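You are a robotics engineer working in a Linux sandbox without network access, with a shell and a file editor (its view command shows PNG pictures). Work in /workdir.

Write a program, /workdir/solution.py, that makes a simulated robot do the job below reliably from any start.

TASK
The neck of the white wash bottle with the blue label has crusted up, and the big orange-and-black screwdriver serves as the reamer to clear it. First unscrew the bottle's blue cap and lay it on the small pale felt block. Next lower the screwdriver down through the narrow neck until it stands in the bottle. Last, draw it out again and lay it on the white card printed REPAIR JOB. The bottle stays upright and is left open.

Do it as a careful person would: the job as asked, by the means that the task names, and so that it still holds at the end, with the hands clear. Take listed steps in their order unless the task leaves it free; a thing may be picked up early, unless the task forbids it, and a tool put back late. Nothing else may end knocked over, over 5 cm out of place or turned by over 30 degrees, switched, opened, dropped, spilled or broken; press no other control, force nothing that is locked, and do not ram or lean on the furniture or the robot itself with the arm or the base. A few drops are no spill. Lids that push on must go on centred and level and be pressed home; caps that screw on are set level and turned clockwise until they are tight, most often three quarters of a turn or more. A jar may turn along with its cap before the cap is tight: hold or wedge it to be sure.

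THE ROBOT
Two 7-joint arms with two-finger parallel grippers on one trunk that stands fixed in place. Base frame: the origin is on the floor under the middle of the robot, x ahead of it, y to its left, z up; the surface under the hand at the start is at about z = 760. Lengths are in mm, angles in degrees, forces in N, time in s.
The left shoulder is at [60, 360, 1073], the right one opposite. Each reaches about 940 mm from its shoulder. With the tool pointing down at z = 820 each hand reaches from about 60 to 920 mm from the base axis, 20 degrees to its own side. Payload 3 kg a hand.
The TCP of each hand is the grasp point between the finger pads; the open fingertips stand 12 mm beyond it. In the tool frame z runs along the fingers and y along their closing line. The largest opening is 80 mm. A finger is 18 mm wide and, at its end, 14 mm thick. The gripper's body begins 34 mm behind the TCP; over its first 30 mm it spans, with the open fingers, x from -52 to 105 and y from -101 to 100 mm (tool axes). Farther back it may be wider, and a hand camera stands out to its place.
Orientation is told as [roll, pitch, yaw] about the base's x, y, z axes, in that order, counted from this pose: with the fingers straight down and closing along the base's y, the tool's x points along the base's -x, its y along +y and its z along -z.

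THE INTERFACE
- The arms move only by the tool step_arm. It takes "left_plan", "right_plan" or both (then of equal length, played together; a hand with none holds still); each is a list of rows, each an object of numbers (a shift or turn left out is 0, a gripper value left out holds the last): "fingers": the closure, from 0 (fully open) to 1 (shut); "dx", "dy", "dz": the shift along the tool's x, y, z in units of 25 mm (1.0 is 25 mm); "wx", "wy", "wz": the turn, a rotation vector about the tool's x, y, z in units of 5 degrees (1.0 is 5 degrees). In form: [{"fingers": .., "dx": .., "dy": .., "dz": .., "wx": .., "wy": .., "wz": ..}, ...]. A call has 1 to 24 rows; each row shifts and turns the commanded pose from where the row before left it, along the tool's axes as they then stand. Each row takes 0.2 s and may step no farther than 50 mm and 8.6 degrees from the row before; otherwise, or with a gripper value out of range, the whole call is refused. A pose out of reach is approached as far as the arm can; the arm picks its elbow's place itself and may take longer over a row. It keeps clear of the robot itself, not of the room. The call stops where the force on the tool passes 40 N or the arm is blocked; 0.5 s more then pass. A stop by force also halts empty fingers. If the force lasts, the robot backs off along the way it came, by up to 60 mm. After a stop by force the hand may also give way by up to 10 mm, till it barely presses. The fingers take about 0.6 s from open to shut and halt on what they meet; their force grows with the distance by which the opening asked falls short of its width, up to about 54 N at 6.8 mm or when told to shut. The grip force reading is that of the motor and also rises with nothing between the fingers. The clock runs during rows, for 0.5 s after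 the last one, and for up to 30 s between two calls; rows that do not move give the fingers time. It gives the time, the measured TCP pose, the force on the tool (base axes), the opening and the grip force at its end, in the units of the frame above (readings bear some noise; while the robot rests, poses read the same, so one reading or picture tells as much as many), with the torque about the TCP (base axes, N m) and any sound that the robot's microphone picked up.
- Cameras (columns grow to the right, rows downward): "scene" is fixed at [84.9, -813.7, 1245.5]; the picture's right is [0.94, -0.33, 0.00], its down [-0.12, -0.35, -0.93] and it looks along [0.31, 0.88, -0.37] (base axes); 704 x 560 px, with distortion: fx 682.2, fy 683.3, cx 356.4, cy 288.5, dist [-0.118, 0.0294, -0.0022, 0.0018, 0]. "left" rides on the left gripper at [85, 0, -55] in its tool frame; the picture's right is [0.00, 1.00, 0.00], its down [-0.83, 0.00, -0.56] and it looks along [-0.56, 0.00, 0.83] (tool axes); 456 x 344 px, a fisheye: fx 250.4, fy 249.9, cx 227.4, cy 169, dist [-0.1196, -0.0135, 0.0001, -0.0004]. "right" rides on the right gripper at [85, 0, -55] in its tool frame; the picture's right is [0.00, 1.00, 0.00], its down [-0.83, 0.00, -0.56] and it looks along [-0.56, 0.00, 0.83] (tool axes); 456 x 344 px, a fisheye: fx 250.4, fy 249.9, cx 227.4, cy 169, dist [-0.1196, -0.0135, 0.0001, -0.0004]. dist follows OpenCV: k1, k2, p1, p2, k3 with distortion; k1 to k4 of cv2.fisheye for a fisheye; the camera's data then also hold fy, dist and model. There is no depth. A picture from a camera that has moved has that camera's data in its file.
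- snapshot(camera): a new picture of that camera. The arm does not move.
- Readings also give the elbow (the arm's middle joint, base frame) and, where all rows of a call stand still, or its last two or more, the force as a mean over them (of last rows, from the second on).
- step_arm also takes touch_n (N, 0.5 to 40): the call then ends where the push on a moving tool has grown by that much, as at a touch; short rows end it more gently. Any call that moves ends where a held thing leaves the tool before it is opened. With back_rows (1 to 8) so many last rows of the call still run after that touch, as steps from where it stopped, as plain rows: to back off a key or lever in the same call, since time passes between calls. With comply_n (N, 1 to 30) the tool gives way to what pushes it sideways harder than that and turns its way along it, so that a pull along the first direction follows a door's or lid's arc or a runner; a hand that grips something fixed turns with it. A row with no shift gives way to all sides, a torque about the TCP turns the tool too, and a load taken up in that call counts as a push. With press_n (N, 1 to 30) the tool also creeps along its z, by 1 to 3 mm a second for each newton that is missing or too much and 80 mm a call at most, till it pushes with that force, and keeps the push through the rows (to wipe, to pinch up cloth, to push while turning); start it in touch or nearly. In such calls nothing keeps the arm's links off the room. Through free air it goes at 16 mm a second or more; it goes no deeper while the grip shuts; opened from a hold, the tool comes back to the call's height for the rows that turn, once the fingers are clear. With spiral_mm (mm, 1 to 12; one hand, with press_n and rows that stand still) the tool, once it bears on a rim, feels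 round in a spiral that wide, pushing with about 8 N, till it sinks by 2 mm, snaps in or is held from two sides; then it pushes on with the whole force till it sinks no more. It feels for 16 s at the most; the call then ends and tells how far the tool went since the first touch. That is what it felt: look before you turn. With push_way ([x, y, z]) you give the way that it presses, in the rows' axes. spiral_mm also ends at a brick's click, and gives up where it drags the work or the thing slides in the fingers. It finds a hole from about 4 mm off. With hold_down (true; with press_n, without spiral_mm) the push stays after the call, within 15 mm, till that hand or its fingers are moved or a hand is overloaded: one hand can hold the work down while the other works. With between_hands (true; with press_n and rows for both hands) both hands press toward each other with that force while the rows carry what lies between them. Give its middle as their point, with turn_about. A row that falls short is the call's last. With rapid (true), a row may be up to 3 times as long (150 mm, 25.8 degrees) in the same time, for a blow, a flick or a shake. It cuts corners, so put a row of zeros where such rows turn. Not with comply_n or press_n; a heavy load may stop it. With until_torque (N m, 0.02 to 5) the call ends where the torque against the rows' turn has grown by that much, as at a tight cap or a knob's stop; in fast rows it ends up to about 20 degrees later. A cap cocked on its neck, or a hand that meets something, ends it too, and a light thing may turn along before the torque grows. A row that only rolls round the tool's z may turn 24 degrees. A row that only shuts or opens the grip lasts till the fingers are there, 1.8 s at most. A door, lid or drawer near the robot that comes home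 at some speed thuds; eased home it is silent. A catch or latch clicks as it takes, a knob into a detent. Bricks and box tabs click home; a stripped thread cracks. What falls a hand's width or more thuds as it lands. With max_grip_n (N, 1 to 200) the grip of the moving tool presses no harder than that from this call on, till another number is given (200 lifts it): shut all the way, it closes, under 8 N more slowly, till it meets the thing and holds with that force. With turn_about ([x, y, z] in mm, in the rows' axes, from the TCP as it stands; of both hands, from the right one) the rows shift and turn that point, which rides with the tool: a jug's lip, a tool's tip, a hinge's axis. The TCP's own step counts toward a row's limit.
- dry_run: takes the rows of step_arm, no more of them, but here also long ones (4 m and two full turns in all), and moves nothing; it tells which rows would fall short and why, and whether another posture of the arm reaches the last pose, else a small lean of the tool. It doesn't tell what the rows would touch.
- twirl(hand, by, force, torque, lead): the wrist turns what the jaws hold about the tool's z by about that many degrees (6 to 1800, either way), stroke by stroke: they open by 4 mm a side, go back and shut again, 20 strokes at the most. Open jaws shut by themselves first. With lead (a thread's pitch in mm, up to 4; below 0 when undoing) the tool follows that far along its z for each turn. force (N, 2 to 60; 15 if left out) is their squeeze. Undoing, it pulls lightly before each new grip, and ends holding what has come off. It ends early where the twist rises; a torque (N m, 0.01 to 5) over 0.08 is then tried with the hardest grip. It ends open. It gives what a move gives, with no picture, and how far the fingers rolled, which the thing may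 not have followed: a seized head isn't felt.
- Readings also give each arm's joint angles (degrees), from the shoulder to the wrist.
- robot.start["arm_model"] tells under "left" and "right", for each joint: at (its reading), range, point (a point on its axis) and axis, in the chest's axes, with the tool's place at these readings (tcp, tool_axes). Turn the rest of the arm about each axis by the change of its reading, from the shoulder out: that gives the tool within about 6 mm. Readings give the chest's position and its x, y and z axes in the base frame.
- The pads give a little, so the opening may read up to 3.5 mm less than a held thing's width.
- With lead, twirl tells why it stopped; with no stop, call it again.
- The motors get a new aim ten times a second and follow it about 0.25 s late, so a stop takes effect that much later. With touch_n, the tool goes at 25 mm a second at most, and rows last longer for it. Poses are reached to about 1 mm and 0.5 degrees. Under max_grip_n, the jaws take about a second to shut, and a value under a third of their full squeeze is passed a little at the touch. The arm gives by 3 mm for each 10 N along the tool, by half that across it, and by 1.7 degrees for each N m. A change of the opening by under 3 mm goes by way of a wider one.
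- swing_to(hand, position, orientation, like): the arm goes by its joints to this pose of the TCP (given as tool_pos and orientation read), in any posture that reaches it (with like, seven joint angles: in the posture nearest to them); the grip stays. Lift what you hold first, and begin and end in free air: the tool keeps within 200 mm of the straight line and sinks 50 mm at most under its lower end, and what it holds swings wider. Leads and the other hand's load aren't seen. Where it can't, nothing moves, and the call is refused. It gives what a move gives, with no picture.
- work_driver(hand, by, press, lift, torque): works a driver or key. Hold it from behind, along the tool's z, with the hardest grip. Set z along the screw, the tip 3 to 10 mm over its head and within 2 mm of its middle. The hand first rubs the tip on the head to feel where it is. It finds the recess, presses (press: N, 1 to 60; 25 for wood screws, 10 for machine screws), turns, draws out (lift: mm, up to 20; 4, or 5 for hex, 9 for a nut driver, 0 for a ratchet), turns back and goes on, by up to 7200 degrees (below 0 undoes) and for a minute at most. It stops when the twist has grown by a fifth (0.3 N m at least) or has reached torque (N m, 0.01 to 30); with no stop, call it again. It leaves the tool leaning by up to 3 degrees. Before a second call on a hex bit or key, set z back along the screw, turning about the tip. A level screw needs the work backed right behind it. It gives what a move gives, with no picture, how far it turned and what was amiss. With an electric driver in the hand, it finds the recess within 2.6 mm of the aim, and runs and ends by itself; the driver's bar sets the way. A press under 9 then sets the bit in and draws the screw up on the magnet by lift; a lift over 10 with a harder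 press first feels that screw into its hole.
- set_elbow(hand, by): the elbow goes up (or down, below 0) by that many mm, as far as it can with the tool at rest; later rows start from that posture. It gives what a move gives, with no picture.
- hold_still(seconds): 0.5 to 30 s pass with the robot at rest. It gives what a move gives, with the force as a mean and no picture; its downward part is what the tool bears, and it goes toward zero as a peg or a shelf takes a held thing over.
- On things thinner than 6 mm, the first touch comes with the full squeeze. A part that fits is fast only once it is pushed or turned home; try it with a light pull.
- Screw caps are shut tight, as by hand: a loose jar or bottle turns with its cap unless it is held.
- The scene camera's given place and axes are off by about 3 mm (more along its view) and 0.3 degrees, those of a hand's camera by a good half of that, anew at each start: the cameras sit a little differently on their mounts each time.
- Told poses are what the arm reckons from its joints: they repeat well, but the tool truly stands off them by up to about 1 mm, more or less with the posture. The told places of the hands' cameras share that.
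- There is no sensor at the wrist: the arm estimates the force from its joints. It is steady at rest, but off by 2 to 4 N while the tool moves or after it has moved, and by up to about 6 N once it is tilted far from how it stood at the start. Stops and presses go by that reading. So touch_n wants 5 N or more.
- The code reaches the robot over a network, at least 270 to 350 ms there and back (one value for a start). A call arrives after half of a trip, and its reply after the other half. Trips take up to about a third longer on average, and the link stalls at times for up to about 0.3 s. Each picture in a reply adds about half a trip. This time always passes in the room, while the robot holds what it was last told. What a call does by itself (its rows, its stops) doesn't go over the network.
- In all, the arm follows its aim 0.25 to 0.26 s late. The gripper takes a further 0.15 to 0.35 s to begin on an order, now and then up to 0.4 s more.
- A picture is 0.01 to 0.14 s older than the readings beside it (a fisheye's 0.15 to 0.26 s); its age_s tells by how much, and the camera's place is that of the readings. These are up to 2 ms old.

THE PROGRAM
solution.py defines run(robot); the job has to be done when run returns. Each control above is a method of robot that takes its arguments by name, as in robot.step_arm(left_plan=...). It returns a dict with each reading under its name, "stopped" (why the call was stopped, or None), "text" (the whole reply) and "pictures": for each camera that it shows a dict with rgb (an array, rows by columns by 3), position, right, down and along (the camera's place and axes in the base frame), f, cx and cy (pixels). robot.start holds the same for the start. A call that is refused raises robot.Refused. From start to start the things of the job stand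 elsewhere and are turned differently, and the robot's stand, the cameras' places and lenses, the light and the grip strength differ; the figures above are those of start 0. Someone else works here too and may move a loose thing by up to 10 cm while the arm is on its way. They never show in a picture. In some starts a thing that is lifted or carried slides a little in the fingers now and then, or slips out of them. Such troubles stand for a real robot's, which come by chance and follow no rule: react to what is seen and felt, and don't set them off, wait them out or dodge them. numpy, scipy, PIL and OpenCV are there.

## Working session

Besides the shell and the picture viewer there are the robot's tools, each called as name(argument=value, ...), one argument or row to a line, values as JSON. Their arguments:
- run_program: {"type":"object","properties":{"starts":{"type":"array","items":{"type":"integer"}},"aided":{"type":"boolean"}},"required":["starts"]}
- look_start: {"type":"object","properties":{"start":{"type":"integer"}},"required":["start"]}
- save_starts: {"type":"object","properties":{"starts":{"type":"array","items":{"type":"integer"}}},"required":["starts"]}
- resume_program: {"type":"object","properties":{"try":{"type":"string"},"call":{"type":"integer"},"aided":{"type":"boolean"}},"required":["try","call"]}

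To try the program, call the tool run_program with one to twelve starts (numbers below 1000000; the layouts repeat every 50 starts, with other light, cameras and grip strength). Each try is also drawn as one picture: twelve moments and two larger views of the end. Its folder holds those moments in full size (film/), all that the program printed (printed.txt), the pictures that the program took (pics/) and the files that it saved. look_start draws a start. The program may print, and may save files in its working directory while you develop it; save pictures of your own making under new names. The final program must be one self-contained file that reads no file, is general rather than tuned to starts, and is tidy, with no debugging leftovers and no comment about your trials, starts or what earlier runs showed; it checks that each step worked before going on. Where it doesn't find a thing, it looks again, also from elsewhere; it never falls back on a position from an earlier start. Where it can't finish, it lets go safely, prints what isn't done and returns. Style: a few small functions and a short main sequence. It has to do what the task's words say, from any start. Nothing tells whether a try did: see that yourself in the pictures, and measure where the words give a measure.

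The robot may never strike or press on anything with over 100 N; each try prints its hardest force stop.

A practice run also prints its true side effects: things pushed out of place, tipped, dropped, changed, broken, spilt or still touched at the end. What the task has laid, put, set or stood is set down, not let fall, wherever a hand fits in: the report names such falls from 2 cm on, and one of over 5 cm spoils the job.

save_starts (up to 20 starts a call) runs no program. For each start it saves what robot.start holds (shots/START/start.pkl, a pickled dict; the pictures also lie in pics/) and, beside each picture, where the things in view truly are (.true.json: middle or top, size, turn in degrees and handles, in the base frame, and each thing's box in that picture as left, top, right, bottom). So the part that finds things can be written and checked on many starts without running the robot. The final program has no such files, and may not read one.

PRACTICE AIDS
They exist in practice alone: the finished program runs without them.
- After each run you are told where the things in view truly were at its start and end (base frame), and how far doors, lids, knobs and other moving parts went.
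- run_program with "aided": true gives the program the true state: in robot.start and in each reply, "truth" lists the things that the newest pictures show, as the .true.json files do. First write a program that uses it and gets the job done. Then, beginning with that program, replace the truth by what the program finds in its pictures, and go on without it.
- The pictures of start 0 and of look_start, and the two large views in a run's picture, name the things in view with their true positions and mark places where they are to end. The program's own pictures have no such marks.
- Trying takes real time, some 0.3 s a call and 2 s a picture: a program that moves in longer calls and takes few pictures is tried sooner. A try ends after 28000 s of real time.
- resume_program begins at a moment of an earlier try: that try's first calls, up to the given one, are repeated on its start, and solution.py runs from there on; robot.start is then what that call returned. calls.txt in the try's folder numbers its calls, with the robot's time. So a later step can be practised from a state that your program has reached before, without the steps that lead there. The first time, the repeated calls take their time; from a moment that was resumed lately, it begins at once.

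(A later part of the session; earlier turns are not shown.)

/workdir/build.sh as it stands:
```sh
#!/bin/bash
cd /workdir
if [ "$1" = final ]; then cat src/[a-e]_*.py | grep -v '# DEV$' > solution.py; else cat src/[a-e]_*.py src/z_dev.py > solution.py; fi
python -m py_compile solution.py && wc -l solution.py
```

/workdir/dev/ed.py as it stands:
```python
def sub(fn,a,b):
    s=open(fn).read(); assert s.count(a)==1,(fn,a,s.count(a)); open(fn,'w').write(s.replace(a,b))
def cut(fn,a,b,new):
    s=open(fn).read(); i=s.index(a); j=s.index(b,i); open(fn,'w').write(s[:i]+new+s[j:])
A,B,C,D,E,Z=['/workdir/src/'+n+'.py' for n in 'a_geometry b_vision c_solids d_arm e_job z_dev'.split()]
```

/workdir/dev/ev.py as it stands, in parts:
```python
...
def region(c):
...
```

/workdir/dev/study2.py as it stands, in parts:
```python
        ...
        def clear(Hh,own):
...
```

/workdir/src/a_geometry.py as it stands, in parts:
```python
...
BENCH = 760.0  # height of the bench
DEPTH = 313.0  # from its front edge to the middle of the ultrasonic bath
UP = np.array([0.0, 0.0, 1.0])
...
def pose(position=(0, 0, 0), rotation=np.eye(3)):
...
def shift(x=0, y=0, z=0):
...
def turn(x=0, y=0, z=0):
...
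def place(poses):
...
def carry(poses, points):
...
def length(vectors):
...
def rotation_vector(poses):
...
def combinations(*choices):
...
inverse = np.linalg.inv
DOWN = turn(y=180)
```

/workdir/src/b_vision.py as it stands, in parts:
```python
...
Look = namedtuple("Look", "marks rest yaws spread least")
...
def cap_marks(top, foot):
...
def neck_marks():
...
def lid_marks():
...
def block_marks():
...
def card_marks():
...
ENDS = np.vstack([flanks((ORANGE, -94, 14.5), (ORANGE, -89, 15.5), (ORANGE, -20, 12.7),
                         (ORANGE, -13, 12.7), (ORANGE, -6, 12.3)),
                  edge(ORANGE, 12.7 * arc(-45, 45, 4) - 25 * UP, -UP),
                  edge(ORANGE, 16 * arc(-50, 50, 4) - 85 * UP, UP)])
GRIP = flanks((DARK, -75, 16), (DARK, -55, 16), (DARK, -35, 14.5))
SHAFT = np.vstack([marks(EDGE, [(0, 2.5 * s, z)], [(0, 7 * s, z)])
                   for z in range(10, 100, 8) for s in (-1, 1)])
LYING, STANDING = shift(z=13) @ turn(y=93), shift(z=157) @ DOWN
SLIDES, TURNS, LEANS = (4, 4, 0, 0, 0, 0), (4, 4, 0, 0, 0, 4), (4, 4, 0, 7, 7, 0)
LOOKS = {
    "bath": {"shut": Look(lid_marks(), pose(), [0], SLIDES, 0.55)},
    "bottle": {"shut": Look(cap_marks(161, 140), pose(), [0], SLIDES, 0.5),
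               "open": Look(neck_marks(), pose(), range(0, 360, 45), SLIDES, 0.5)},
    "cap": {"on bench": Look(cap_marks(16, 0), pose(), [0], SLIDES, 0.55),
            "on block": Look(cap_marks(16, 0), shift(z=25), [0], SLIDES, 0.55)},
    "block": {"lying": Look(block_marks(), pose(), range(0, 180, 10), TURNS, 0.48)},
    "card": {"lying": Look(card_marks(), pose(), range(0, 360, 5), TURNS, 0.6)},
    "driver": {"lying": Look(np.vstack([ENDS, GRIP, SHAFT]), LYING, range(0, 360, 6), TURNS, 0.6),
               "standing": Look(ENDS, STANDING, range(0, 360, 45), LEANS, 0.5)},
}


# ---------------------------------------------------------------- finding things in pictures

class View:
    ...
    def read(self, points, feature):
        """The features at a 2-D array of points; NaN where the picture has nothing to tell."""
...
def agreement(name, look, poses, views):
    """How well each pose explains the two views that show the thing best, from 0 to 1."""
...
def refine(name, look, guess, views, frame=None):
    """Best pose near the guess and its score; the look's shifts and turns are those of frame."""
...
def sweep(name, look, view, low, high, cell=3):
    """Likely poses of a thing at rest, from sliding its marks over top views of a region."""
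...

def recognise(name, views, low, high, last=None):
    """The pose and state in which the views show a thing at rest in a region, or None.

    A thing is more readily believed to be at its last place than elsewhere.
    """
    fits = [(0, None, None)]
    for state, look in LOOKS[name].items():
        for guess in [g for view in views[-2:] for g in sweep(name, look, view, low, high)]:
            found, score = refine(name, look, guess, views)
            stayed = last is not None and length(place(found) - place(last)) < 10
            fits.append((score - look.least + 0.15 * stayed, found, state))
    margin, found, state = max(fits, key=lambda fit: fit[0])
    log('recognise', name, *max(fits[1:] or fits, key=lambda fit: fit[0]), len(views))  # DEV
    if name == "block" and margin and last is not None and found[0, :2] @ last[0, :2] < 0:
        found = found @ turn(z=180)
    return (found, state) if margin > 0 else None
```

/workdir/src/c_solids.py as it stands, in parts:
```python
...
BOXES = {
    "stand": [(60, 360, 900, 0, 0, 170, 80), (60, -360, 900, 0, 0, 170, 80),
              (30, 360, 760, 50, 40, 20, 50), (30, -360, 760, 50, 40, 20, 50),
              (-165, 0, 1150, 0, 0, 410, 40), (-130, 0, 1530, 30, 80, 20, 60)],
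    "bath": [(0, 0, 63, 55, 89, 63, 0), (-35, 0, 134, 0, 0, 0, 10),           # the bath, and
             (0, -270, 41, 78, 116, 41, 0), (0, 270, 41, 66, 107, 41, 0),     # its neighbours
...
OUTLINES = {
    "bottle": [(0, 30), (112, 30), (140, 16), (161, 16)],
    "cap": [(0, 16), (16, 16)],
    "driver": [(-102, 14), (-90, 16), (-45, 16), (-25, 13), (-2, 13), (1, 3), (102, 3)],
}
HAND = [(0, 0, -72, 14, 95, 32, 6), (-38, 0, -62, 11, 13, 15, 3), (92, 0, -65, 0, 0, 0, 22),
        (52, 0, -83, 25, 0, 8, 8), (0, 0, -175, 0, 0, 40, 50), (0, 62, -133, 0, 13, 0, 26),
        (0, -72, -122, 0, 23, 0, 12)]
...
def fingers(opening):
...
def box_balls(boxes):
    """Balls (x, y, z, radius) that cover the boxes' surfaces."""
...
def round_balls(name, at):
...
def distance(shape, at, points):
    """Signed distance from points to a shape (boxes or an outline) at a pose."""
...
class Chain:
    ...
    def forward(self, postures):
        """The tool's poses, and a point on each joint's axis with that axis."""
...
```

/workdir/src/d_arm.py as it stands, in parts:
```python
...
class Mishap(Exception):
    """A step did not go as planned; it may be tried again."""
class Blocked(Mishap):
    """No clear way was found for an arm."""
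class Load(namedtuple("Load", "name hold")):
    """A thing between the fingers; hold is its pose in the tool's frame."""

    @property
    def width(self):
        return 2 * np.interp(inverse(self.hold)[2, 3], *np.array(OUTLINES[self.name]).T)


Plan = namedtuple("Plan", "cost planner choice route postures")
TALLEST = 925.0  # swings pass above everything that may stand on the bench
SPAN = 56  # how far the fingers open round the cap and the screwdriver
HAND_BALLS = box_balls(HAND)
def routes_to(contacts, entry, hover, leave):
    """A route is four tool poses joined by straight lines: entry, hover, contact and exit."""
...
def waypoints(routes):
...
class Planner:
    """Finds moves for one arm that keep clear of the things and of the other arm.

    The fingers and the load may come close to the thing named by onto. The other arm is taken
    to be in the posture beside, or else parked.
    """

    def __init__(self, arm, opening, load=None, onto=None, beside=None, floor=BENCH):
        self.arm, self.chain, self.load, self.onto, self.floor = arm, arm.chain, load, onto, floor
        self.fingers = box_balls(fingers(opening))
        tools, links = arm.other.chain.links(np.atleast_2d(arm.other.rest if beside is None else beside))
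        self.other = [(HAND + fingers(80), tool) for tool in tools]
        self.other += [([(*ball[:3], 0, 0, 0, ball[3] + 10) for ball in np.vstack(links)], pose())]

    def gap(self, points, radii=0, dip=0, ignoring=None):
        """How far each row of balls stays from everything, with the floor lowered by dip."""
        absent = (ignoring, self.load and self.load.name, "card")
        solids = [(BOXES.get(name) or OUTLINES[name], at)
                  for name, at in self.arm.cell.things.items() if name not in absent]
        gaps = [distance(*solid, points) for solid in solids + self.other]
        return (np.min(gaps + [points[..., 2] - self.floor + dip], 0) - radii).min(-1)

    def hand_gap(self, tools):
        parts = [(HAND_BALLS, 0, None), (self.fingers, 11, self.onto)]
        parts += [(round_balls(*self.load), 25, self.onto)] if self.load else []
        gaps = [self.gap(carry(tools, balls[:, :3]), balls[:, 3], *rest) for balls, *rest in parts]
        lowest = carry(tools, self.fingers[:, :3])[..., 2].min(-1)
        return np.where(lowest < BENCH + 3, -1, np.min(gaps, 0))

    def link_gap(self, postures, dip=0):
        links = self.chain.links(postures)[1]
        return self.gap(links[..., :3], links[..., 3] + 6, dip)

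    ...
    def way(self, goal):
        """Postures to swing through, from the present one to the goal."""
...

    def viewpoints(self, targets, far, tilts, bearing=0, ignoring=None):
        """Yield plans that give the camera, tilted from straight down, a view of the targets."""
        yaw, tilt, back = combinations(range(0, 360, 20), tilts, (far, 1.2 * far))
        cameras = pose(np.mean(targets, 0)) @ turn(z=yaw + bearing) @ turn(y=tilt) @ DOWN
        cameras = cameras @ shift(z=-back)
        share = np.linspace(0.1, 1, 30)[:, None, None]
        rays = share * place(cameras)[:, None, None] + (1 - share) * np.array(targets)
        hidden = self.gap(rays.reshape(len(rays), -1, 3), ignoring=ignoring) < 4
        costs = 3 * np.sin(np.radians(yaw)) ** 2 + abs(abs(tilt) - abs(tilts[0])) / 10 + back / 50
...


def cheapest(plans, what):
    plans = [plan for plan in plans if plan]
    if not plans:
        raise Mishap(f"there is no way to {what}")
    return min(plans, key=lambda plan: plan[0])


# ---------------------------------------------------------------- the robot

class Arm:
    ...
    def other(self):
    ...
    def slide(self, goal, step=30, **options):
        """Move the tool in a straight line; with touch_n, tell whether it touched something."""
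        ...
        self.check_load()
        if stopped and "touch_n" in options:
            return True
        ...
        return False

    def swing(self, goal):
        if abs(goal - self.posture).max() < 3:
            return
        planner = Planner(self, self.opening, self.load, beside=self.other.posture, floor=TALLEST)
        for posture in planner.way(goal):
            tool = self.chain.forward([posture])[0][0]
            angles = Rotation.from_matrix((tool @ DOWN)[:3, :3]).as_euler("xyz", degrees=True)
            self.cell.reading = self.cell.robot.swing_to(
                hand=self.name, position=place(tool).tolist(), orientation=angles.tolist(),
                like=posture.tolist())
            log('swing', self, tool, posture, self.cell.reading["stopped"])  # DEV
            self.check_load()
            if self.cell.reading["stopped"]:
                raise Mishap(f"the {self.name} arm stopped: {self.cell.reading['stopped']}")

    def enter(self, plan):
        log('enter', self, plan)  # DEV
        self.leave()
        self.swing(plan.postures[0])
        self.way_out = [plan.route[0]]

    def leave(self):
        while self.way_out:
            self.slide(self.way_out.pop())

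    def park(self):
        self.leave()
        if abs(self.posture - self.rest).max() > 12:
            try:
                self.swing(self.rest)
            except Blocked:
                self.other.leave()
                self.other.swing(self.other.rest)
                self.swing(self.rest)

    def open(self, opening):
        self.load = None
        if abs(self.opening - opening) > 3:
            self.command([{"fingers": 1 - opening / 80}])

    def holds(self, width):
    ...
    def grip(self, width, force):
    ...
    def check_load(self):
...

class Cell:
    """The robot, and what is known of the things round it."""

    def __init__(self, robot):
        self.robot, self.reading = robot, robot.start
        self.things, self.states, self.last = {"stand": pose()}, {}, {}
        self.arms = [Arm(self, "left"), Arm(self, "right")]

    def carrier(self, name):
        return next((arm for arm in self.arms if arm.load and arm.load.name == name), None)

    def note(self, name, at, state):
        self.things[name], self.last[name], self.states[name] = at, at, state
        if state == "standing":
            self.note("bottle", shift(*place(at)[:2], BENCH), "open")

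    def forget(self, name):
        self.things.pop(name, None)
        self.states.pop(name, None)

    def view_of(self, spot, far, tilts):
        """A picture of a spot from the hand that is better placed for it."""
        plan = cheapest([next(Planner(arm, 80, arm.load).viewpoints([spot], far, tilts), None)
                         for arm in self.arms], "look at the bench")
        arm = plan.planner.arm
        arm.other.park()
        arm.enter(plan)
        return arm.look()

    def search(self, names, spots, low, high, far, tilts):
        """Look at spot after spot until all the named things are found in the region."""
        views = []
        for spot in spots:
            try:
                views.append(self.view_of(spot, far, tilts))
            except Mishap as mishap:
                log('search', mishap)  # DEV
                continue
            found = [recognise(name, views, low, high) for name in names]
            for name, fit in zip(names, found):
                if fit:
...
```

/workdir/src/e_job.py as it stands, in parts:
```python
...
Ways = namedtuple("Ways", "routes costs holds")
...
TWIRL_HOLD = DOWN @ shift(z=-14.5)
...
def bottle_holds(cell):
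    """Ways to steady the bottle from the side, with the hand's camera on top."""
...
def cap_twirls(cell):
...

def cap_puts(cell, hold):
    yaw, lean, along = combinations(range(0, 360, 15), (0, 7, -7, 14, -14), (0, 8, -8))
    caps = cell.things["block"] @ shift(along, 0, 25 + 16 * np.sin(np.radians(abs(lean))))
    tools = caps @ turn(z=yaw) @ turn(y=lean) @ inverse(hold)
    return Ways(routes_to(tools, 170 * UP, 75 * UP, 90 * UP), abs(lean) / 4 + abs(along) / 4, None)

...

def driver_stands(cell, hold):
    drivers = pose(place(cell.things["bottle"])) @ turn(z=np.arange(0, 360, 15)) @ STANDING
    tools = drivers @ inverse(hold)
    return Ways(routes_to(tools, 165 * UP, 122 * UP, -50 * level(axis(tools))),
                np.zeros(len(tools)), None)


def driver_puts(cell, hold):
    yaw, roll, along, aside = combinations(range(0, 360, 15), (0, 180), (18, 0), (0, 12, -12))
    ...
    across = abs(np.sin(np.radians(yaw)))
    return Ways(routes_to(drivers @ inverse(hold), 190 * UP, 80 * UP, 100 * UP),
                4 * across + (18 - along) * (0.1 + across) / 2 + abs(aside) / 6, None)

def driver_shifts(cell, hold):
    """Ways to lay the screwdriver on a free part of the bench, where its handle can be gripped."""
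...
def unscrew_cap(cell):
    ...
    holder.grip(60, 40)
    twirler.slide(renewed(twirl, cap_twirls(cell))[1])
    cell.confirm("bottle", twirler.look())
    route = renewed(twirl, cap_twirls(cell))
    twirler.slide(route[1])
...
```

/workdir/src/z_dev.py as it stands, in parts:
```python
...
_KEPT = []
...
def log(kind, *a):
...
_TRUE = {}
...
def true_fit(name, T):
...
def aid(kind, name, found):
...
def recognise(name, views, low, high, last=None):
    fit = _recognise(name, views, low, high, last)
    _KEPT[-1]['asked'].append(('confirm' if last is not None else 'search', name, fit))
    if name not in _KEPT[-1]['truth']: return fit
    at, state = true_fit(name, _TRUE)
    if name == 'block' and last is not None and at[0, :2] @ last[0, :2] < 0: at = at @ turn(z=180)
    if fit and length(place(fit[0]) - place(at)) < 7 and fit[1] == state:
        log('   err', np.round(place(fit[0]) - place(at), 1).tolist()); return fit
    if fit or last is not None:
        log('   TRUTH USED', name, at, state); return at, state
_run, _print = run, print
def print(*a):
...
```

```bash
cd /workdir && cp -r src src_v13 && python - <<'E'
import sys; sys.path.insert(0,'dev')
from ed import *
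# ---- vision
cut(B,"LOOKS = {","# ---------------------------------------------------------------- finding",'''LOOKS = {
    "bath": {"shut": Look(lid_marks(), pose(), [0], SLIDES, 0.62)},
    "bottle": {"shut": Look(cap_marks(161, 140), pose(), [0], SLIDES, 0.68),
               "open": Look(neck_marks(), pose(), range(0, 360, 45), SLIDES, 0.68)},
    "cap": {"on bench": Look(cap_marks(16, 0), pose(), [0], SLIDES, 0.65),
            "on block": Look(cap_marks(16, 0), shift(z=25), [0], SLIDES, 0.65)},
    "block": {"lying": Look(block_marks(), pose(), range(0, 180, 10), TURNS, 0.55)},
    "card": {"lying": Look(card_marks(), pose(), range(0, 360, 5), TURNS, 0.7)},
    "driver": {"lying": Look(np.vstack([ENDS, GRIP, SHAFT]), LYING, range(0, 360, 6), TURNS, 0.66),
               "standing": Look(ENDS, STANDING, range(0, 360, 45), LEANS, 0.66)},
}


''')
s=open(B).read(); s=s[:s.index("def recognise(")]+'''def recognise(name, views, low, high, last):
    """The pose and state in which the views show a thing at rest in a region, or None.

    A thing is more readily believed if two views agree on it, or if it is at its last place.
    """
    fits = [(0, None, None)]
    for state, look in LOOKS[name].items():
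        for guess in [g for view in views[-2:] for g in sweep(name, look, view, low, high)]:
            found, score = refine(name, look, guess, views)
            alone = max(agreement(name, look, found[None], [view])[0] for view in views)
            belief = max(alone, 1.2 * score * (len(views) > 1)) / look.least
            stayed = last is not None and length(place(found) - place(last)) < 10
            fits.append((belief * (1.8 if stayed else 1), found, state))
    belief, found, state = max(fits, key=lambda fit: fit[0])
    log('recognise', name, belief, state, found, len(views))  # DEV
    if belief < 1:
        return None
    if name == "block" and last is not None and found[0, :2] @ last[0, :2] < 0:
        found = found @ turn(z=180)
    return found, state
'''
open(B,'w').write(s)
# ---- planner
cut(D,'    """Finds moves for one arm','    def hand_gap','''    """Finds moves for one arm that keep clear of the things and of the other arm.

    The fingers and the load may come close to the thing named by onto. The other arm is taken
    to be in the postures beside, or else at its berth.
    """

    def __init__(self, arm, opening, load=None, onto=None, beside=None, floor=BENCH):
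        self.arm, self.chain, self.load, self.onto, self.floor = arm, arm.chain, load, onto, floor
        self.fingers, other = box_balls(fingers(opening)), arm.other
        tools, links = other.chain.links(np.atleast_2d(other.berth if beside is None else beside))
        self.solids = {name: (BOXES.get(name) or OUTLINES[name], at)
                       for name, at in arm.cell.things.items() if name != "card"}
        self.solids.pop(load and load.name, None)
        if other.load:
            self.solids[other.load.name] = (OUTLINES[other.load.name], tools[0] @ other.load.hold)
        self.solids["arm"] = ([(*ball[:3], 0, 0, 0, ball[3] + 10) for ball in np.vstack(links)], pose())
        self.solids.update(enumerate((HAND + fingers(80), tool) for tool in tools))

    def gap(self, points, radii=0, dip=0, ignoring=None):
        """How far each row of balls stays from everything, with the floor lowered by dip."""
        gaps = [distance(*solid, points) for name, solid in self.solids.items() if name != ignoring]
        return (np.min(gaps + [points[..., 2] - self.floor + dip], 0) - radii).min(-1)

''')
cut(D,'def cheapest(','# ---------------------------------------------------------------- the robot','''def cheapest(plans, what):
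    plans = [plan for plan in plans if plan]
    if not plans:
        raise Blocked(f"there is no way to {what}")
    return min(plans, key=lambda plan: plan[0])


''')
sub(D,'''    @property
    def opening(self):''','''    @property
    def berth(self):
        """Where the arm waits while the other one works; a load is not carried about for that."""
        return self.posture if self.load else self.rest

    @property
    def opening(self):''')
sub(D,'''        if stopped and "touch_n" in options:''','''        if stopped and "force" in stopped and "touch_n" in options:''')
cut(D,'    def swing(self, goal):','    def open(self','''    def swing(self, goal):
        if abs(goal - self.posture).max() < 5:
            return
        planner = Planner(self, self.opening, self.load, beside=self.other.posture, floor=TALLEST)
        for posture in planner.way(goal):
            tool = self.chain.forward([posture])[0][0]
            angles = Rotation.from_matrix((tool @ DOWN)[:3, :3]).as_euler("xyz", degrees=True)
            try:
                self.cell.reading = self.cell.robot.swing_to(
                    hand=self.name, position=place(tool).tolist(), orientation=angles.tolist(),
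                    like=posture.tolist())
            except self.cell.robot.Refused as refusal:
                log('refused', self, refusal)  # DEV
                raise Blocked(f"the {self.name} arm cannot swing: {refusal}") from None
            log('swing', self, tool, posture, self.cell.reading["stopped"])  # DEV
            self.check_load()
            if self.cell.reading["stopped"]:
                raise Mishap(f"the {self.name} arm stopped: {self.cell.reading['stopped']}")

    def swing_alone(self, goal):
        """Swing to the goal and send the other arm to its berth, in whichever order is clear."""
        self.other.leave()
        there, away = (self, goal), (self.other, self.other.berth)
        for moves in ([away, there], [there, away], [(self, self.rest), away, there]):
            try:
                for arm, posture in moves:
                    arm.swing(posture)
                return
            except Blocked:
                continue
        raise Blocked("the arms cannot get past each other")

    def enter(self, plan, alone=True):
        log('enter', self, plan)  # DEV
        self.leave()
        (self.swing_alone if alone else self.swing)(plan.postures[0])
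        self.way_out = [plan.route[0]]

    def leave(self):
        while self.way_out:
            self.slide(self.way_out.pop())

''')
s=open(D).read(); s=s[:s.index("class Cell:")]+'''class Cell:
    """The robot, where things were last seen, and the states of those that are still trusted."""

    def __init__(self, robot):
        self.robot, self.reading = robot, robot.start
        self.things, self.states, self.first_views = {"stand": pose()}, {}, {}
        self.arms = [Arm(self, "left"), Arm(self, "right")]

    def carrier(self, name):
        return next((arm for arm in self.arms if arm.load and arm.load.name == name), None)

    def doubt(self, *names):
        for name in names:
            self.states.pop(name, None)
            self.first_views.pop(name, None)

    def find(self, name, views, low, high):
        fit = recognise(name, views, low, high, self.things.get(name))
        if fit:
            self.things[name], self.states[name] = fit
            self.first_views.setdefault(name, views[-1])
        if fit and fit[1] == "standing":
            self.things["bottle"], self.states["bottle"] = shift(*place(fit[0])[:2], BENCH), "open"
        return fit

    def see(self, name, view):
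        """Look for a thing near its last place. The lean of a standing one needs two views."""
        views = [self.first_views[name], view] if self.states.get(name) == "standing" else [view]
        if not self.find(name, views, place(self.things[name]) - 130, place(self.things[name]) + 130):
            self.doubt(name)

    def confirm(self, name, view):
        self.see(name, view)
        if name not in self.states:
            raise Mishap(f"the {name} is not to be seen where it was")

    def view_of(self, spot, far, tilts):
        """A picture of a spot from the hand that is better placed for it, an empty one if possible."""
        plans = [next(Planner(arm, 80, arm.load).viewpoints([spot], far, tilts), None)
                 for arm in self.arms]
        empty = [plan for plan in plans if plan and not plan.planner.load]
        plan = cheapest(empty or plans, "look at the bench")
        plan.planner.arm.enter(plan)
        return plan.planner.arm.look()

    def search(self, names, spots, region, far, tilts):
        """Look at spot after spot until all the named things are found in the region."""
        views = []
        for spot in spots:
            try:
                views.append(self.view_of(spot, far, tilts))
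            except Blocked as blocked:
                log('search', blocked)  # DEV
                continue
            names = [name for name in names if not self.find(name, views, *region)]
            if not names:
                return
        raise Mishap("cannot find the " + " or the ".join(names))

    def need(self, *names):
        """Search for those of the things that are neither trusted nor carried."""
        if "bath" not in self.states:
            spots = [(x, y, 880) for y in (200, 0, 400) for x in (590, 830, 700)]
            self.search(["bath"], spots, ((380, -250), (1050, 450)), 360, (-15, -30, -45))
        names = [name for name in names if name not in self.states and not self.carrier(name)]
        if names:
            bath = place(self.things["bath"])
            spots = [place(self.things[name]) + (0, 0, SUMMITS.get(name, 0))
                     for name in names if name in self.things]
            spots += [bath + (x, y, 15) for x, ys in SURVEY for y in ys]
            self.search(names, spots, (bath - (330, 620, 0), bath + (240, 620, 0)), 320,
                        (-10, -25, 10, -40))
'''
s=s.replace('''class Cell:
''','''SURVEY = [(-210, (260, 70, -100, -290)), (-250, (440, 340, 165, -15, -195, -385)),
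          (-120, (430, 160, -130, -420)), (110, (300, 0, -300))]  # spots round the bath
SUMMITS = {"bottle": 150, "block": 15}


class Cell:
''')
s=s.replace('''            except Blocked as blocked:
                log('search', blocked)  # DEV
''','''            except Blocked:
                log('search blocked', spot)  # DEV
''')
open(D,'w').write(s)
E
cat > /tmp/new_e.py <<'E'
import sys; sys.path.insert(0,'dev')
from ed import *
sub(E,"def cap_puts(cell, hold):","def cap_puts(cell, load):"); sub(E,"turn(y=lean) @ inverse(hold)\n    return Ways(routes_to(tools, 170","turn(y=lean) @ inverse(load.hold)\n    return Ways(routes_to(tools, 170")
sub(E,"def driver_stands(cell, hold):","def driver_stands(cell, load):"); sub(E,"    tools = drivers @ inverse(hold)\n","    tools = drivers @ inverse(load.hold)\n")
sub(E,"""                np.zeros(len(tools)), None)""","""                np.full(len(tools), 0 if load.by_handle else np.inf), None)""")
sub(E,"def driver_puts(cell, hold):","def driver_puts(cell, load):"); sub(E,"routes_to(drivers @ inverse(hold), 190 * UP, 80","routes_to(drivers @ inverse(load.hold), 190 * UP, 80")
sub(D,'''*np.array(OUTLINES[self.name]).T)
''','''*np.array(OUTLINES[self.name]).T)

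    @property
    def by_handle(self):
        return self.width > 20
''')
s=open(E).read(); s=s[:s.index("def driver_shifts(")]+'''def bench_puts(cell, load):
    """Ways to lay a load on a free part of the bench, with room round it for the next grip."""
    x, y, yaw, roll = combinations(range(-280, -99, 20), range(-400, 401, 25), range(0, 360, 20), (0, 180))
    spots = cell.things["bath"] @ shift(x, y) @ turn(z=yaw)
    spots = spots @ (LYING if load.name == "driver" else pose()) @ turn(z=roll)
    balls, planner = round_balls(load.name, pose()), Planner(cell.arms[0], SPAN, load)
    points, thick = carry(spots, balls[:, :3]), balls[:, 3] > 14
    free = ((planner.gap(points, balls[:, 3], 100) > 6)
            & (distance(BOXES["card"], cell.things["card"], points).min(1) > 20)
            & (points[..., 0].min(1) > cell.things["bath"][0, 3] - DEPTH + 25))
    room = np.minimum(planner.gap(points[:, thick], 20, 100), planner.gap(points[:, thick] + 80 * UP, 70, 100))
    costs = np.maximum(30 - room, 0) / 3 + length(place(spots) - place(cell.things[load.name])) / 80
    best = np.argsort(np.where(free, costs, np.inf))[:min(free.sum(), 1000)]
    return Ways(routes_to(spots[best] @ inverse(load.hold), 190 * UP, 60 * UP, 100 * UP), costs[best], None)


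GRASPS = {"cap": cap_grasps, "driver": driver_grasps}
PUTS = {"block": cap_puts, "bottle": driver_stands, "card": driver_puts, "bench": bench_puts}
SQUEEZES = {"bottle": 40, "cap": 40, "driver": 200}


def put_plans(arm, load, onto):
    return Planner(arm, SPAN, load, onto).plans(*PUTS[onto](arm.cell, load)[:2])


def plan_pick(cell, name, onto):
    """The best way for either hand to pick a thing up so that it can then put it in its place."""
    ways, options = GRASPS[name](cell), []
    for arm in (arm for arm in cell.arms if not arm.load):
        tried = []
        for plan in Planner(arm, SPAN).plans(ways.routes, ways.costs):
            load = Load(name, ways.holds[plan.choice])
            if not any(np.allclose(load.hold, hold) for hold in tried):
                tried.append(load.hold)
                detour = onto == "bottle" and not load.by_handle
                put = next(put_plans(arm, load, "bench" if detour else onto), None)
                options.append(put and (plan.cost + put.cost, plan))
            if len(tried) >= (2 if any(options) else 12):
                break
    return cheapest(options, f"pick up the {name}")[1]


def plan_unscrewing(cell):
    """Plans for one hand to steady the bottle and for the other to twirl the cap."""
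    holds, twirls, options = bottle_holds(cell), cap_twirls(cell), []
    for twirler in cell.arms:
        put = next(put_plans(twirler, Load("cap", TWIRL_HOLD), "block"), None)
        in_the_way = np.maximum(-holds.routes[:, 2, 1, 2] * np.sign(twirler.chain.points[1, 1]), 0)
        plans = Planner(twirler.other, 80).plans(holds.routes, holds.costs + 4 * in_the_way)
        for hold in islice(plans, 20):
            if Planner(twirler, 40, beside=hold.postures[2]).hand_gap(twirls.routes[:, 2]).min() > 3:
                twirl = next(Planner(twirler, SPAN, beside=hold.postures[::2]).plans(*twirls[:2]), None)
                if twirl:
                    options.append((hold.cost + twirl.cost + (put.cost if put else 99), hold, twirl))
                    break
    return cheapest(options, "unscrew the cap")[1:]


def plan_reaming(arm):
    """Plans to stand the screwdriver in the bottle, and for the other hand's camera to watch."""
    neck = place(arm.cell.things["bottle"]) + 150 * UP
    for plan in islice(put_plans(arm, arm.load, "bottle"), 10):
        bearing = np.degrees(np.arctan2(plan.route[2, 1, 1], plan.route[2, 0, 1]))
        views = Planner(arm.other, 80, beside=plan.postures[1]).viewpoints(
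            [neck, neck + 150 * UP], 250, (-55, 55, -45, 45, -65, 65), bearing, ("bottle", "driver"))
        for view in islice(views, 5):
            around = Planner(arm, SPAN, arm.load, "bottle", view.postures[0])
            if min(around.hand_gap(plan.route).min(), around.link_gap(plan.postures).min()) > 12:
                return plan, view
    raise Blocked("there is no way to lower the screwdriver into the bottle")


def renewed(plan, ways):
    """The plan's route after a new look, if it is still much the same and still clear."""
    route = ways.routes[plan.choice]
    change = inverse(plan.route[2]) @ route[2]
    if length(place(change)) > 15 or length(rotation_vector(change)) > 12:
        raise Mishap("a thing has moved")
    if plan.planner.hand_gap(waypoints(route)).min() < -0.5:
        raise Mishap("a thing is in the hand's way")
    return route


# ---------------------------------------------------------------- picking up and putting down

def approach(plan, name, ways):
    """Go down to the plan's hover pose, looking at the thing on the way; return the route.

    Close up, a load hides too much for a second look.
    """
    arm = plan.planner.arm
    arm.enter(plan)
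    for _ in range(1 if arm.load else 2):
        arm.cell.confirm(name, arm.look())
        route = renewed(plan, ways())
        arm.slide(route[1])
    return route


def pick_up(cell, name, onto):
    cell.need(name)
    plan = plan_pick(cell, name, onto)
    arm = plan.planner.arm
    arm.open(SPAN)
    route = approach(plan, name, lambda: GRASPS[name](cell))
    load = Load(name, GRASPS[name](cell).holds[plan.choice])
    arm.way_out.append(route[1])
    arm.slide(route[2], 20)
    cell.doubt(name)
    arm.grip(load.width, SQUEEZES[name])
    arm.load, arm.way_out = load, [route[3]]
    arm.leave()
    return arm


def lower(arm, route):
    """Lower the load until it rests, then let go and draw back."""
    name = arm.load.name
    arm.way_out.append(route[1])
    touched = (arm.slide(shift(z=6) @ route[2], 5, touch_n=6)
               or arm.slide(shift(z=-13) @ route[2], 1.2, touch_n=5))
    log('lower', arm.name, touched, place(arm.pose)[2] - place(route[2])[2])  # DEV
    if not touched or place(arm.pose)[2] > place(route[2])[2] + 14:
        raise Mishap(f"the {name} did not come to rest where it should")
    arm.cell.things[name] = arm.pose @ arm.load.hold
    arm.open(SPAN)
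    arm.way_out.pop()
    arm.slide(route[3])


def set_aside(arm):
    name = arm.load.name
    plan = cheapest(islice(put_plans(arm, arm.load, "bench"), 1), f"lay the {name} down")
    arm.enter(plan)
    arm.slide(plan.route[1])
    lower(arm, plan.route)
    arm.cell.see(name, arm.look())


def fetch(cell, name, onto):
    """A plan to put a thing in its place, once it is in a hand.

    If it cannot get there as it is held, it is laid on the bench and taken anew.
    """
    for _ in range(3):
        arm = cell.carrier(name) or pick_up(cell, name, onto)
        cell.need(onto)
        plan = next(put_plans(arm, arm.load, onto), None)
        if plan:
            return plan
        set_aside(arm)
    raise Blocked(f"there is no way to bring the {name} to the {onto}")


def put(cell, name, onto):
    """Lay a thing in its place and return a picture of it there."""
    plan = fetch(cell, name, onto)
    arm = plan.planner.arm
    lower(arm, approach(plan, onto, lambda: PUTS[onto](cell, arm.load)))
    return arm.look()


def gauge_load(arm, *views):
    """Measure how the screwdriver has slid and turned between the pads."""
    look = LOOKS["driver"]["lying"]._replace(spread=(6, 1, 4, 2, 7, 3))
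    found, score = refine("driver", look, arm.pose @ arm.load.hold, views, arm.pose)
    log('gauge', arm, found, score); aid('gauge', 'driver', found)  # DEV
    if score < 0.35:
        raise Mishap("the screwdriver is not to be seen in the hand")
    arm.load = Load("driver", inverse(arm.pose) @ found)


def lies_on(cell, name, state, onto, reach):
    cell.need(name)
    offset = place(inverse(cell.things[onto]) @ cell.things[name])[:2]
    return cell.states.get(name) == state and bool((abs(offset) < reach).all())


# ---------------------------------------------------------------- the job

def steady_bottle(cell, hold, twirl):
    """Grip the bottle with one hand, and bring the other one over its cap."""
    holder, twirler = hold.planner.arm, twirl.planner.arm
    holder.open(80)
    holder.enter(hold)
    cell.confirm("bottle", holder.look())
    holder.slide(renewed(hold, bottle_holds(cell))[1])
    twirler.open(SPAN)
    twirler.enter(twirl, alone=False)
    cell.confirm("bottle", twirler.look())
    route = renewed(hold, bottle_holds(cell))
    holder.slide(route[1])
    holder.way_out.append(route[3])
    holder.slide(route[2], 12)
    holder.grip(60, SQUEEZES["bottle"])
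    for height in (1, 1):
        twirler.slide(renewed(twirl, cap_twirls(cell))[1])
        cell.confirm("bottle", twirler.look())
        break
    return holder, twirler


def unscrew_cap(cell):
    hold, twirl = plan_unscrewing(cell)
    holder, twirler = steady_bottle(cell, hold, twirl)
    route = renewed(twirl, cap_twirls(cell))
    twirler.slide(route[1])
    twirler.way_out.append(route[3])
    twirler.slide(route[2], 15)
    twirler.grip(32, SQUEEZES["cap"])
    cell.reading = cell.robot.twirl(hand=twirler.name, by=-900, force=SQUEEZES["cap"], lead=-3)
    log('twirl', cell.reading["text"][-200:], twirler.opening)  # DEV
    twirler.way_out = [shift(z=70) @ twirler.pose]
    cell.doubt("bottle")
    if "come off" not in cell.reading["text"]:
        raise Mishap("the cap has not come off")
    twirler.load, cell.things["cap"] = Load("cap", TWIRL_HOLD), twirler.pose @ TWIRL_HOLD
    twirler.leave()
    holder.open(80)
    holder.leave()
    cell.see("bottle", twirler.look())


def open_bottle(cell):
    """unscrew the cap and lay it on the block"""
    cell.need("bottle", *(name for name in LOOSE if name not in cell.things and name != "cap"))
    if cell.states["bottle"] == "shut":
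        unscrew_cap(cell)
        cell.need("bottle")
    if cell.states["bottle"] == "shut":
        raise Mishap("the cap is still on the bottle")
    lay_cap(cell)


def lay_cap(cell):
    if not lies_on(cell, "cap", "on block", "block", (24, 14)):
        cell.see("cap", put(cell, "cap", "block"))
        if not lies_on(cell, "cap", "on block", "block", (24, 14)):
            raise Mishap("the cap is not on the block")


def stand_driver(cell):
    """lower the screwdriver into the bottle"""
    arm = fetch(cell, "driver", "bottle").planner.arm
    plan, watch = plan_reaming(arm)
    arm.enter(plan)
    arm.other.enter(watch, alone=False)
    arm.slide(plan.route[1])
    for _ in range(2):
        view = arm.other.look()
        cell.confirm("bottle", view)
        gauge_load(arm, view, arm.look())
        route = renewed(plan, driver_stands(cell, arm.load))
        arm.slide(route[1])
    lower(arm, route)
    cell.reading = cell.robot.hold_still(seconds=1)
    cell.see("driver", arm.other.look())
    cell.need("driver")
    if cell.states["driver"] != "standing":
        raise Mishap("the screwdriver does not stand in the bottle")


def lay_driver(cell):
    """draw the screwdriver out and lay it on the card"""
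    if not lies_on(cell, "driver", "lying", "card", (45, 28)):
        view = put(cell, "driver", "card")
        cell.see("driver", view)
        cell.see("card", view)
        cell.need("card")
        if not lies_on(cell, "driver", "lying", "card", (45, 28)):
            raise Mishap("the screwdriver is not on the card")


def look_over(cell):
    """make sure that the cap and the screwdriver are still in their places"""
    cell.doubt("cap", "driver", "card")
    cell.need("cap", "driver", "card")
    lay_cap(cell)
    lay_driver(cell)


def stand_down(cell):
    """draw back with empty hands"""
    for arm in cell.arms:
        if arm.load:
            set_aside(arm)
    cell.arms[0].leave()
    cell.arms[0].swing_alone(cell.arms[0].rest)


def back_off(cell):
    """Let go of whatever is gripped but not carried, and draw both hands into free air."""
    for arm in sorted(cell.arms, key=lambda arm: -place(arm.pose)[2]):
        if not arm.load:
            arm.open(80 if arm.opening > 57 else SPAN)
        arm.leave()


def attempt(cell, step, tries=7):
    """Do a step. After a mishap back off and try again, after two with a new look at things."""
    for failures in range(tries):
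        try:
            if failures:
                back_off(cell)
            if failures > 1:
                cell.doubt(*LOOSE)
            step(cell)
            return True
        except (Mishap, cell.robot.Refused) as mishap:
            print(f"Trying to {step.__doc__}: {mishap}")
    return False


LOOSE = ("bottle", "cap", "block", "driver", "card")


def run(robot):
    cell, steps = Cell(robot), [open_bottle, stand_driver, lay_driver, look_over]
    while steps and attempt(cell, steps[0]):
        log('done', steps[0].__name__, cell.reading["t"])  # DEV
        steps.pop(0)
    if steps:
        attempt(cell, back_off, 2)
    if not attempt(cell, stand_down, 3):
        steps.append(stand_down)
    for step in steps:
        print("Not done:", step.__doc__)
    log('end', cell.reading["t"])  # DEV
'''
s=s.replace('''    for height in (1, 1):
        twirler.slide(renewed(twirl, cap_twirls(cell))[1])
        cell.confirm("bottle", twirler.look())
        break
''','''    twirler.slide(renewed(twirl, cap_twirls(cell))[1])
    cell.confirm("bottle", twirler.look())
''')
open(E,'w').write(s)
sub(D,"def gap(self, points, radii=0, dip=0, ignoring=None):","def gap(self, points, radii=0, dip=0, ignoring=()):")
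sub(D,"if name != ignoring]","if name not in ignoring]")
sub(D,"parts = [(HAND_BALLS, 0, None), (self.fingers, 11, self.onto)]","parts = [(HAND_BALLS, 0), (self.fingers, 11, [self.onto])]")
sub(D,"25, self.onto)] if","25, [self.onto])] if")
sub(D,"bearing=0, ignoring=None):","bearing=0, ignoring=()):")
sub(D,"hidden = self.gap(rays.reshape(len(rays), -1, 3), ignoring=ignoring) < 4","hidden = self.gap(rays.reshape(len(rays), -1, 3), 0, 0, ignoring) < 4")
sub(Z,"def recognise(name, views, low, high, last=None):","def recognise(name, views, low, high, last):")
sub(Z,"('confirm' if last is not None else 'search', name, fit)","('confirm' if high[0] - low[0] < 270 else 'search', name, fit)")
cut(Z,"    if name not in _KEPT[-1]['truth']: return fit","_run, _print",'''    if name not in _KEPT[-1]['truth']: return fit
    at, state = true_fit(name, _TRUE)
    if fit and length(place(fit[0]) - place(at)) < 8 and fit[1] == state: log('   err', np.round(place(fit[0]) - place(at), 1).tolist())
    elif fit or high[0] - low[0] < 270: log('   WRONG', name, at, state, _TRUE[name])
    return fit
''')
E
python /tmp/new_e.py && ./build.sh && sed -i 's/^    c.note(.bath.*/    def note(n,p,st): c.things[n]=p; c.states[n]=st\n    c.note=note; c.forget=c.doubt\n&/; s/plan_pick(c,.driver.,driver_grasps,/plan_pick(c,"driver",/g' dev/plt.py && cd dev && (python plt.py 0 2 4 16 18 > p1.txt & python plt.py 1 6 26 28 32 > p2.txt; wait; cat p1.txt p2.txt)
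```

```text
1262 solution.py
0 hold L c4.7 g9 az-0 tw R c3.3 g13 put R c1.6 g18 lean0 | pick L c4.7 g9(t-50 p91) r0 ins L c2.5 g13 w R c6.5 g72 | draw L c4.5 g12(t-50 p-88) card L c5.1 g11 7
2 hold R c4.8 g9 az-0 tw L c2.8 g13 put L c8.9 g31 lean7 | pick L c9.5 g6(t-81 p41) r0 ins L c1.7 g80 w R c6.3 g94 | draw L c3.2 g12(t-50 p-75) card L c2.6 g15 7
4 hold L c4.3 g9 az-90 tw R c1.3 g13 put R c1.5 g15 lean0 | pick L c9.0 g7(t-20 p91) r0 ins L c2.2 g12 w R c6.3 g47 | draw R c3.6 g12(t-50 p-88) card R c3.6 g14 6
16 hold L c5.8 g7 az-100 tw R c1.4 g13 put R c2.2 g19 lean0 | pick L c12.7 g9(t14 p81) r0 !!there is no way to lower the screwdriver into the bottle  6
18 hold L c9.5 g4 az-120 tw R c1.5 g13 put R c2.8 g18 lean0 | pick R c8.4 g7(t-40 p91) r-7 ins R c2.4 g16 w L c6.3 g74 | draw L c2.5 g12(t-50 p-75) card L c2.5 g15 6
1 hold R c4.7 g9 az90 tw L c1.2 g13 put L c1.7 g25 lean0 | pick L c8.3 g7(t-80 p61) r0 ins L c1.7 g64 w R c6.3 g92 | draw R c2.9 g12(t-50 p-75) card R c2.3 g14 6
6 hold R c5.0 g9 az-0 tw L c1.7 g13 put L c1.2 g38 lean0 | pick L c4.7 g7(t-50 p71) r0 ins L c2.1 g35 w R c6.6 g12 | draw R c3.2 g12(t-50 p-75) card R c1.7 g15 5
26 hold L c4.8 g9 az-0 tw R c3.1 g13 put R c1.6 g38 lean0 | pick L c12.7 g11(t74 p81) r0 !!there is no way to lower the screwdriver into the bottle  5
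28 hold L c5.7 g9 az-0 tw R c3.3 g13 put R c6.8 g12 lean7 | pick L c11.9 g16(t15 p91) r-0 !!there is no way to lower the screwdriver into the bottle  6
32 hold L c4.2 g9 az-110 tw R c1.4 g13 put R c6.5 g41 lean14 | pick R c9.7 g8(t-30 p91) r-7 ins R c2.3 g16 w L c6.2 g72 | draw L c2.5 g12(t-50 p-75) card L c2.7 g12 7
```

```bash
cd /workdir && python - <<'E'
import sys; sys.path.insert(0,'dev')
from ed import *
cut(E,"def open_bottle(cell):","def lay_cap(",'''def open_bottle(cell):
    if not cell.carrier("cap"):
        cell.need("bottle", *(name for name in ("block", "driver", "card") if name not in cell.things))
        if cell.states["bottle"] == "shut":
            unscrew_cap(cell)
    lay_cap(cell)


''')
sub(E,'''    """lower the screwdriver into the bottle"""
''','')
sub(E,'''    """draw the screwdriver out and lay it on the card"""
''','')
s=open(E).read(); s=s[:s.index("def look_over(")]+'''def look_over(cell):
    cell.doubt("bottle", "cap", "driver", "card")
    cell.need("bottle", "cap", "driver", "card")
    lay_cap(cell)
    lay_driver(cell)


def back_off(cell):
    """Let go of whatever is gripped but not carried, and draw both hands into free air."""
    for arm in sorted(cell.arms, key=lambda arm: -place(arm.pose)[2]):
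        if not arm.load:
            arm.open(80 if arm.opening > 57 else SPAN)
        arm.leave()


def stand_down(cell):
    back_off(cell)
    for arm in cell.arms:
        if arm.load:
            set_aside(arm)
    cell.arms[0].leave()
    cell.arms[0].swing_alone(cell.arms[0].rest)


def attempt(cell, what, step, tries=7):
    """Do a step. After a mishap back off and try again, after two with a new look at things."""
    for failures in range(tries):
        try:
            if failures:
                back_off(cell)
            if failures > 1:
                cell.doubt("bottle", "cap", "block", "driver", "card")
            step(cell)
            log('done', step.__name__, cell.reading["t"])  # DEV
            return True
        except (Mishap, cell.robot.Refused) as mishap:
            print(f"While trying to {what}: {mishap}.")
    return False


def run(robot):
    cell = Cell(robot)
    steps = [("unscrew the cap and lay it on the felt block", open_bottle),
             ("stand the screwdriver in the bottle", stand_driver),
             ("draw the screwdriver out and lay it on the card", lay_driver),
             ("see that everything is still in its place", look_over)]
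    while steps and attempt(cell, *steps[0]):
        steps.pop(0)
    if not attempt(cell, "draw back with empty hands", stand_down):
        steps.append(("draw back with empty hands", stand_down))
    print("Not done: " + "; ".join(what for what, _ in steps) if steps else "Done.")
'''
open(E,'w').write(s)
E
./build.sh; python -m pyflakes solution.py 2>/dev/null | head; cat > dev/lg.sh <<'E'
#!/bin/bash
# summary of runs
for d in /workdir/runs/$1*; do echo "== ${d##*/} $(grep -c ' look ' $d/log.txt) looks, $(grep ' done ' $d/log.txt | awk '{printf "%s ", $4}')"; grep -h -E "PRINT|WRONG|refused|blocked" $d/log.txt | grep -v "PRINT Done" | cut -c1-${2:-200}; grep -h -A12 Traceback $d/printed.txt; done
E
chmod +x dev/lg.sh
```

```text
1253 solution.py
```

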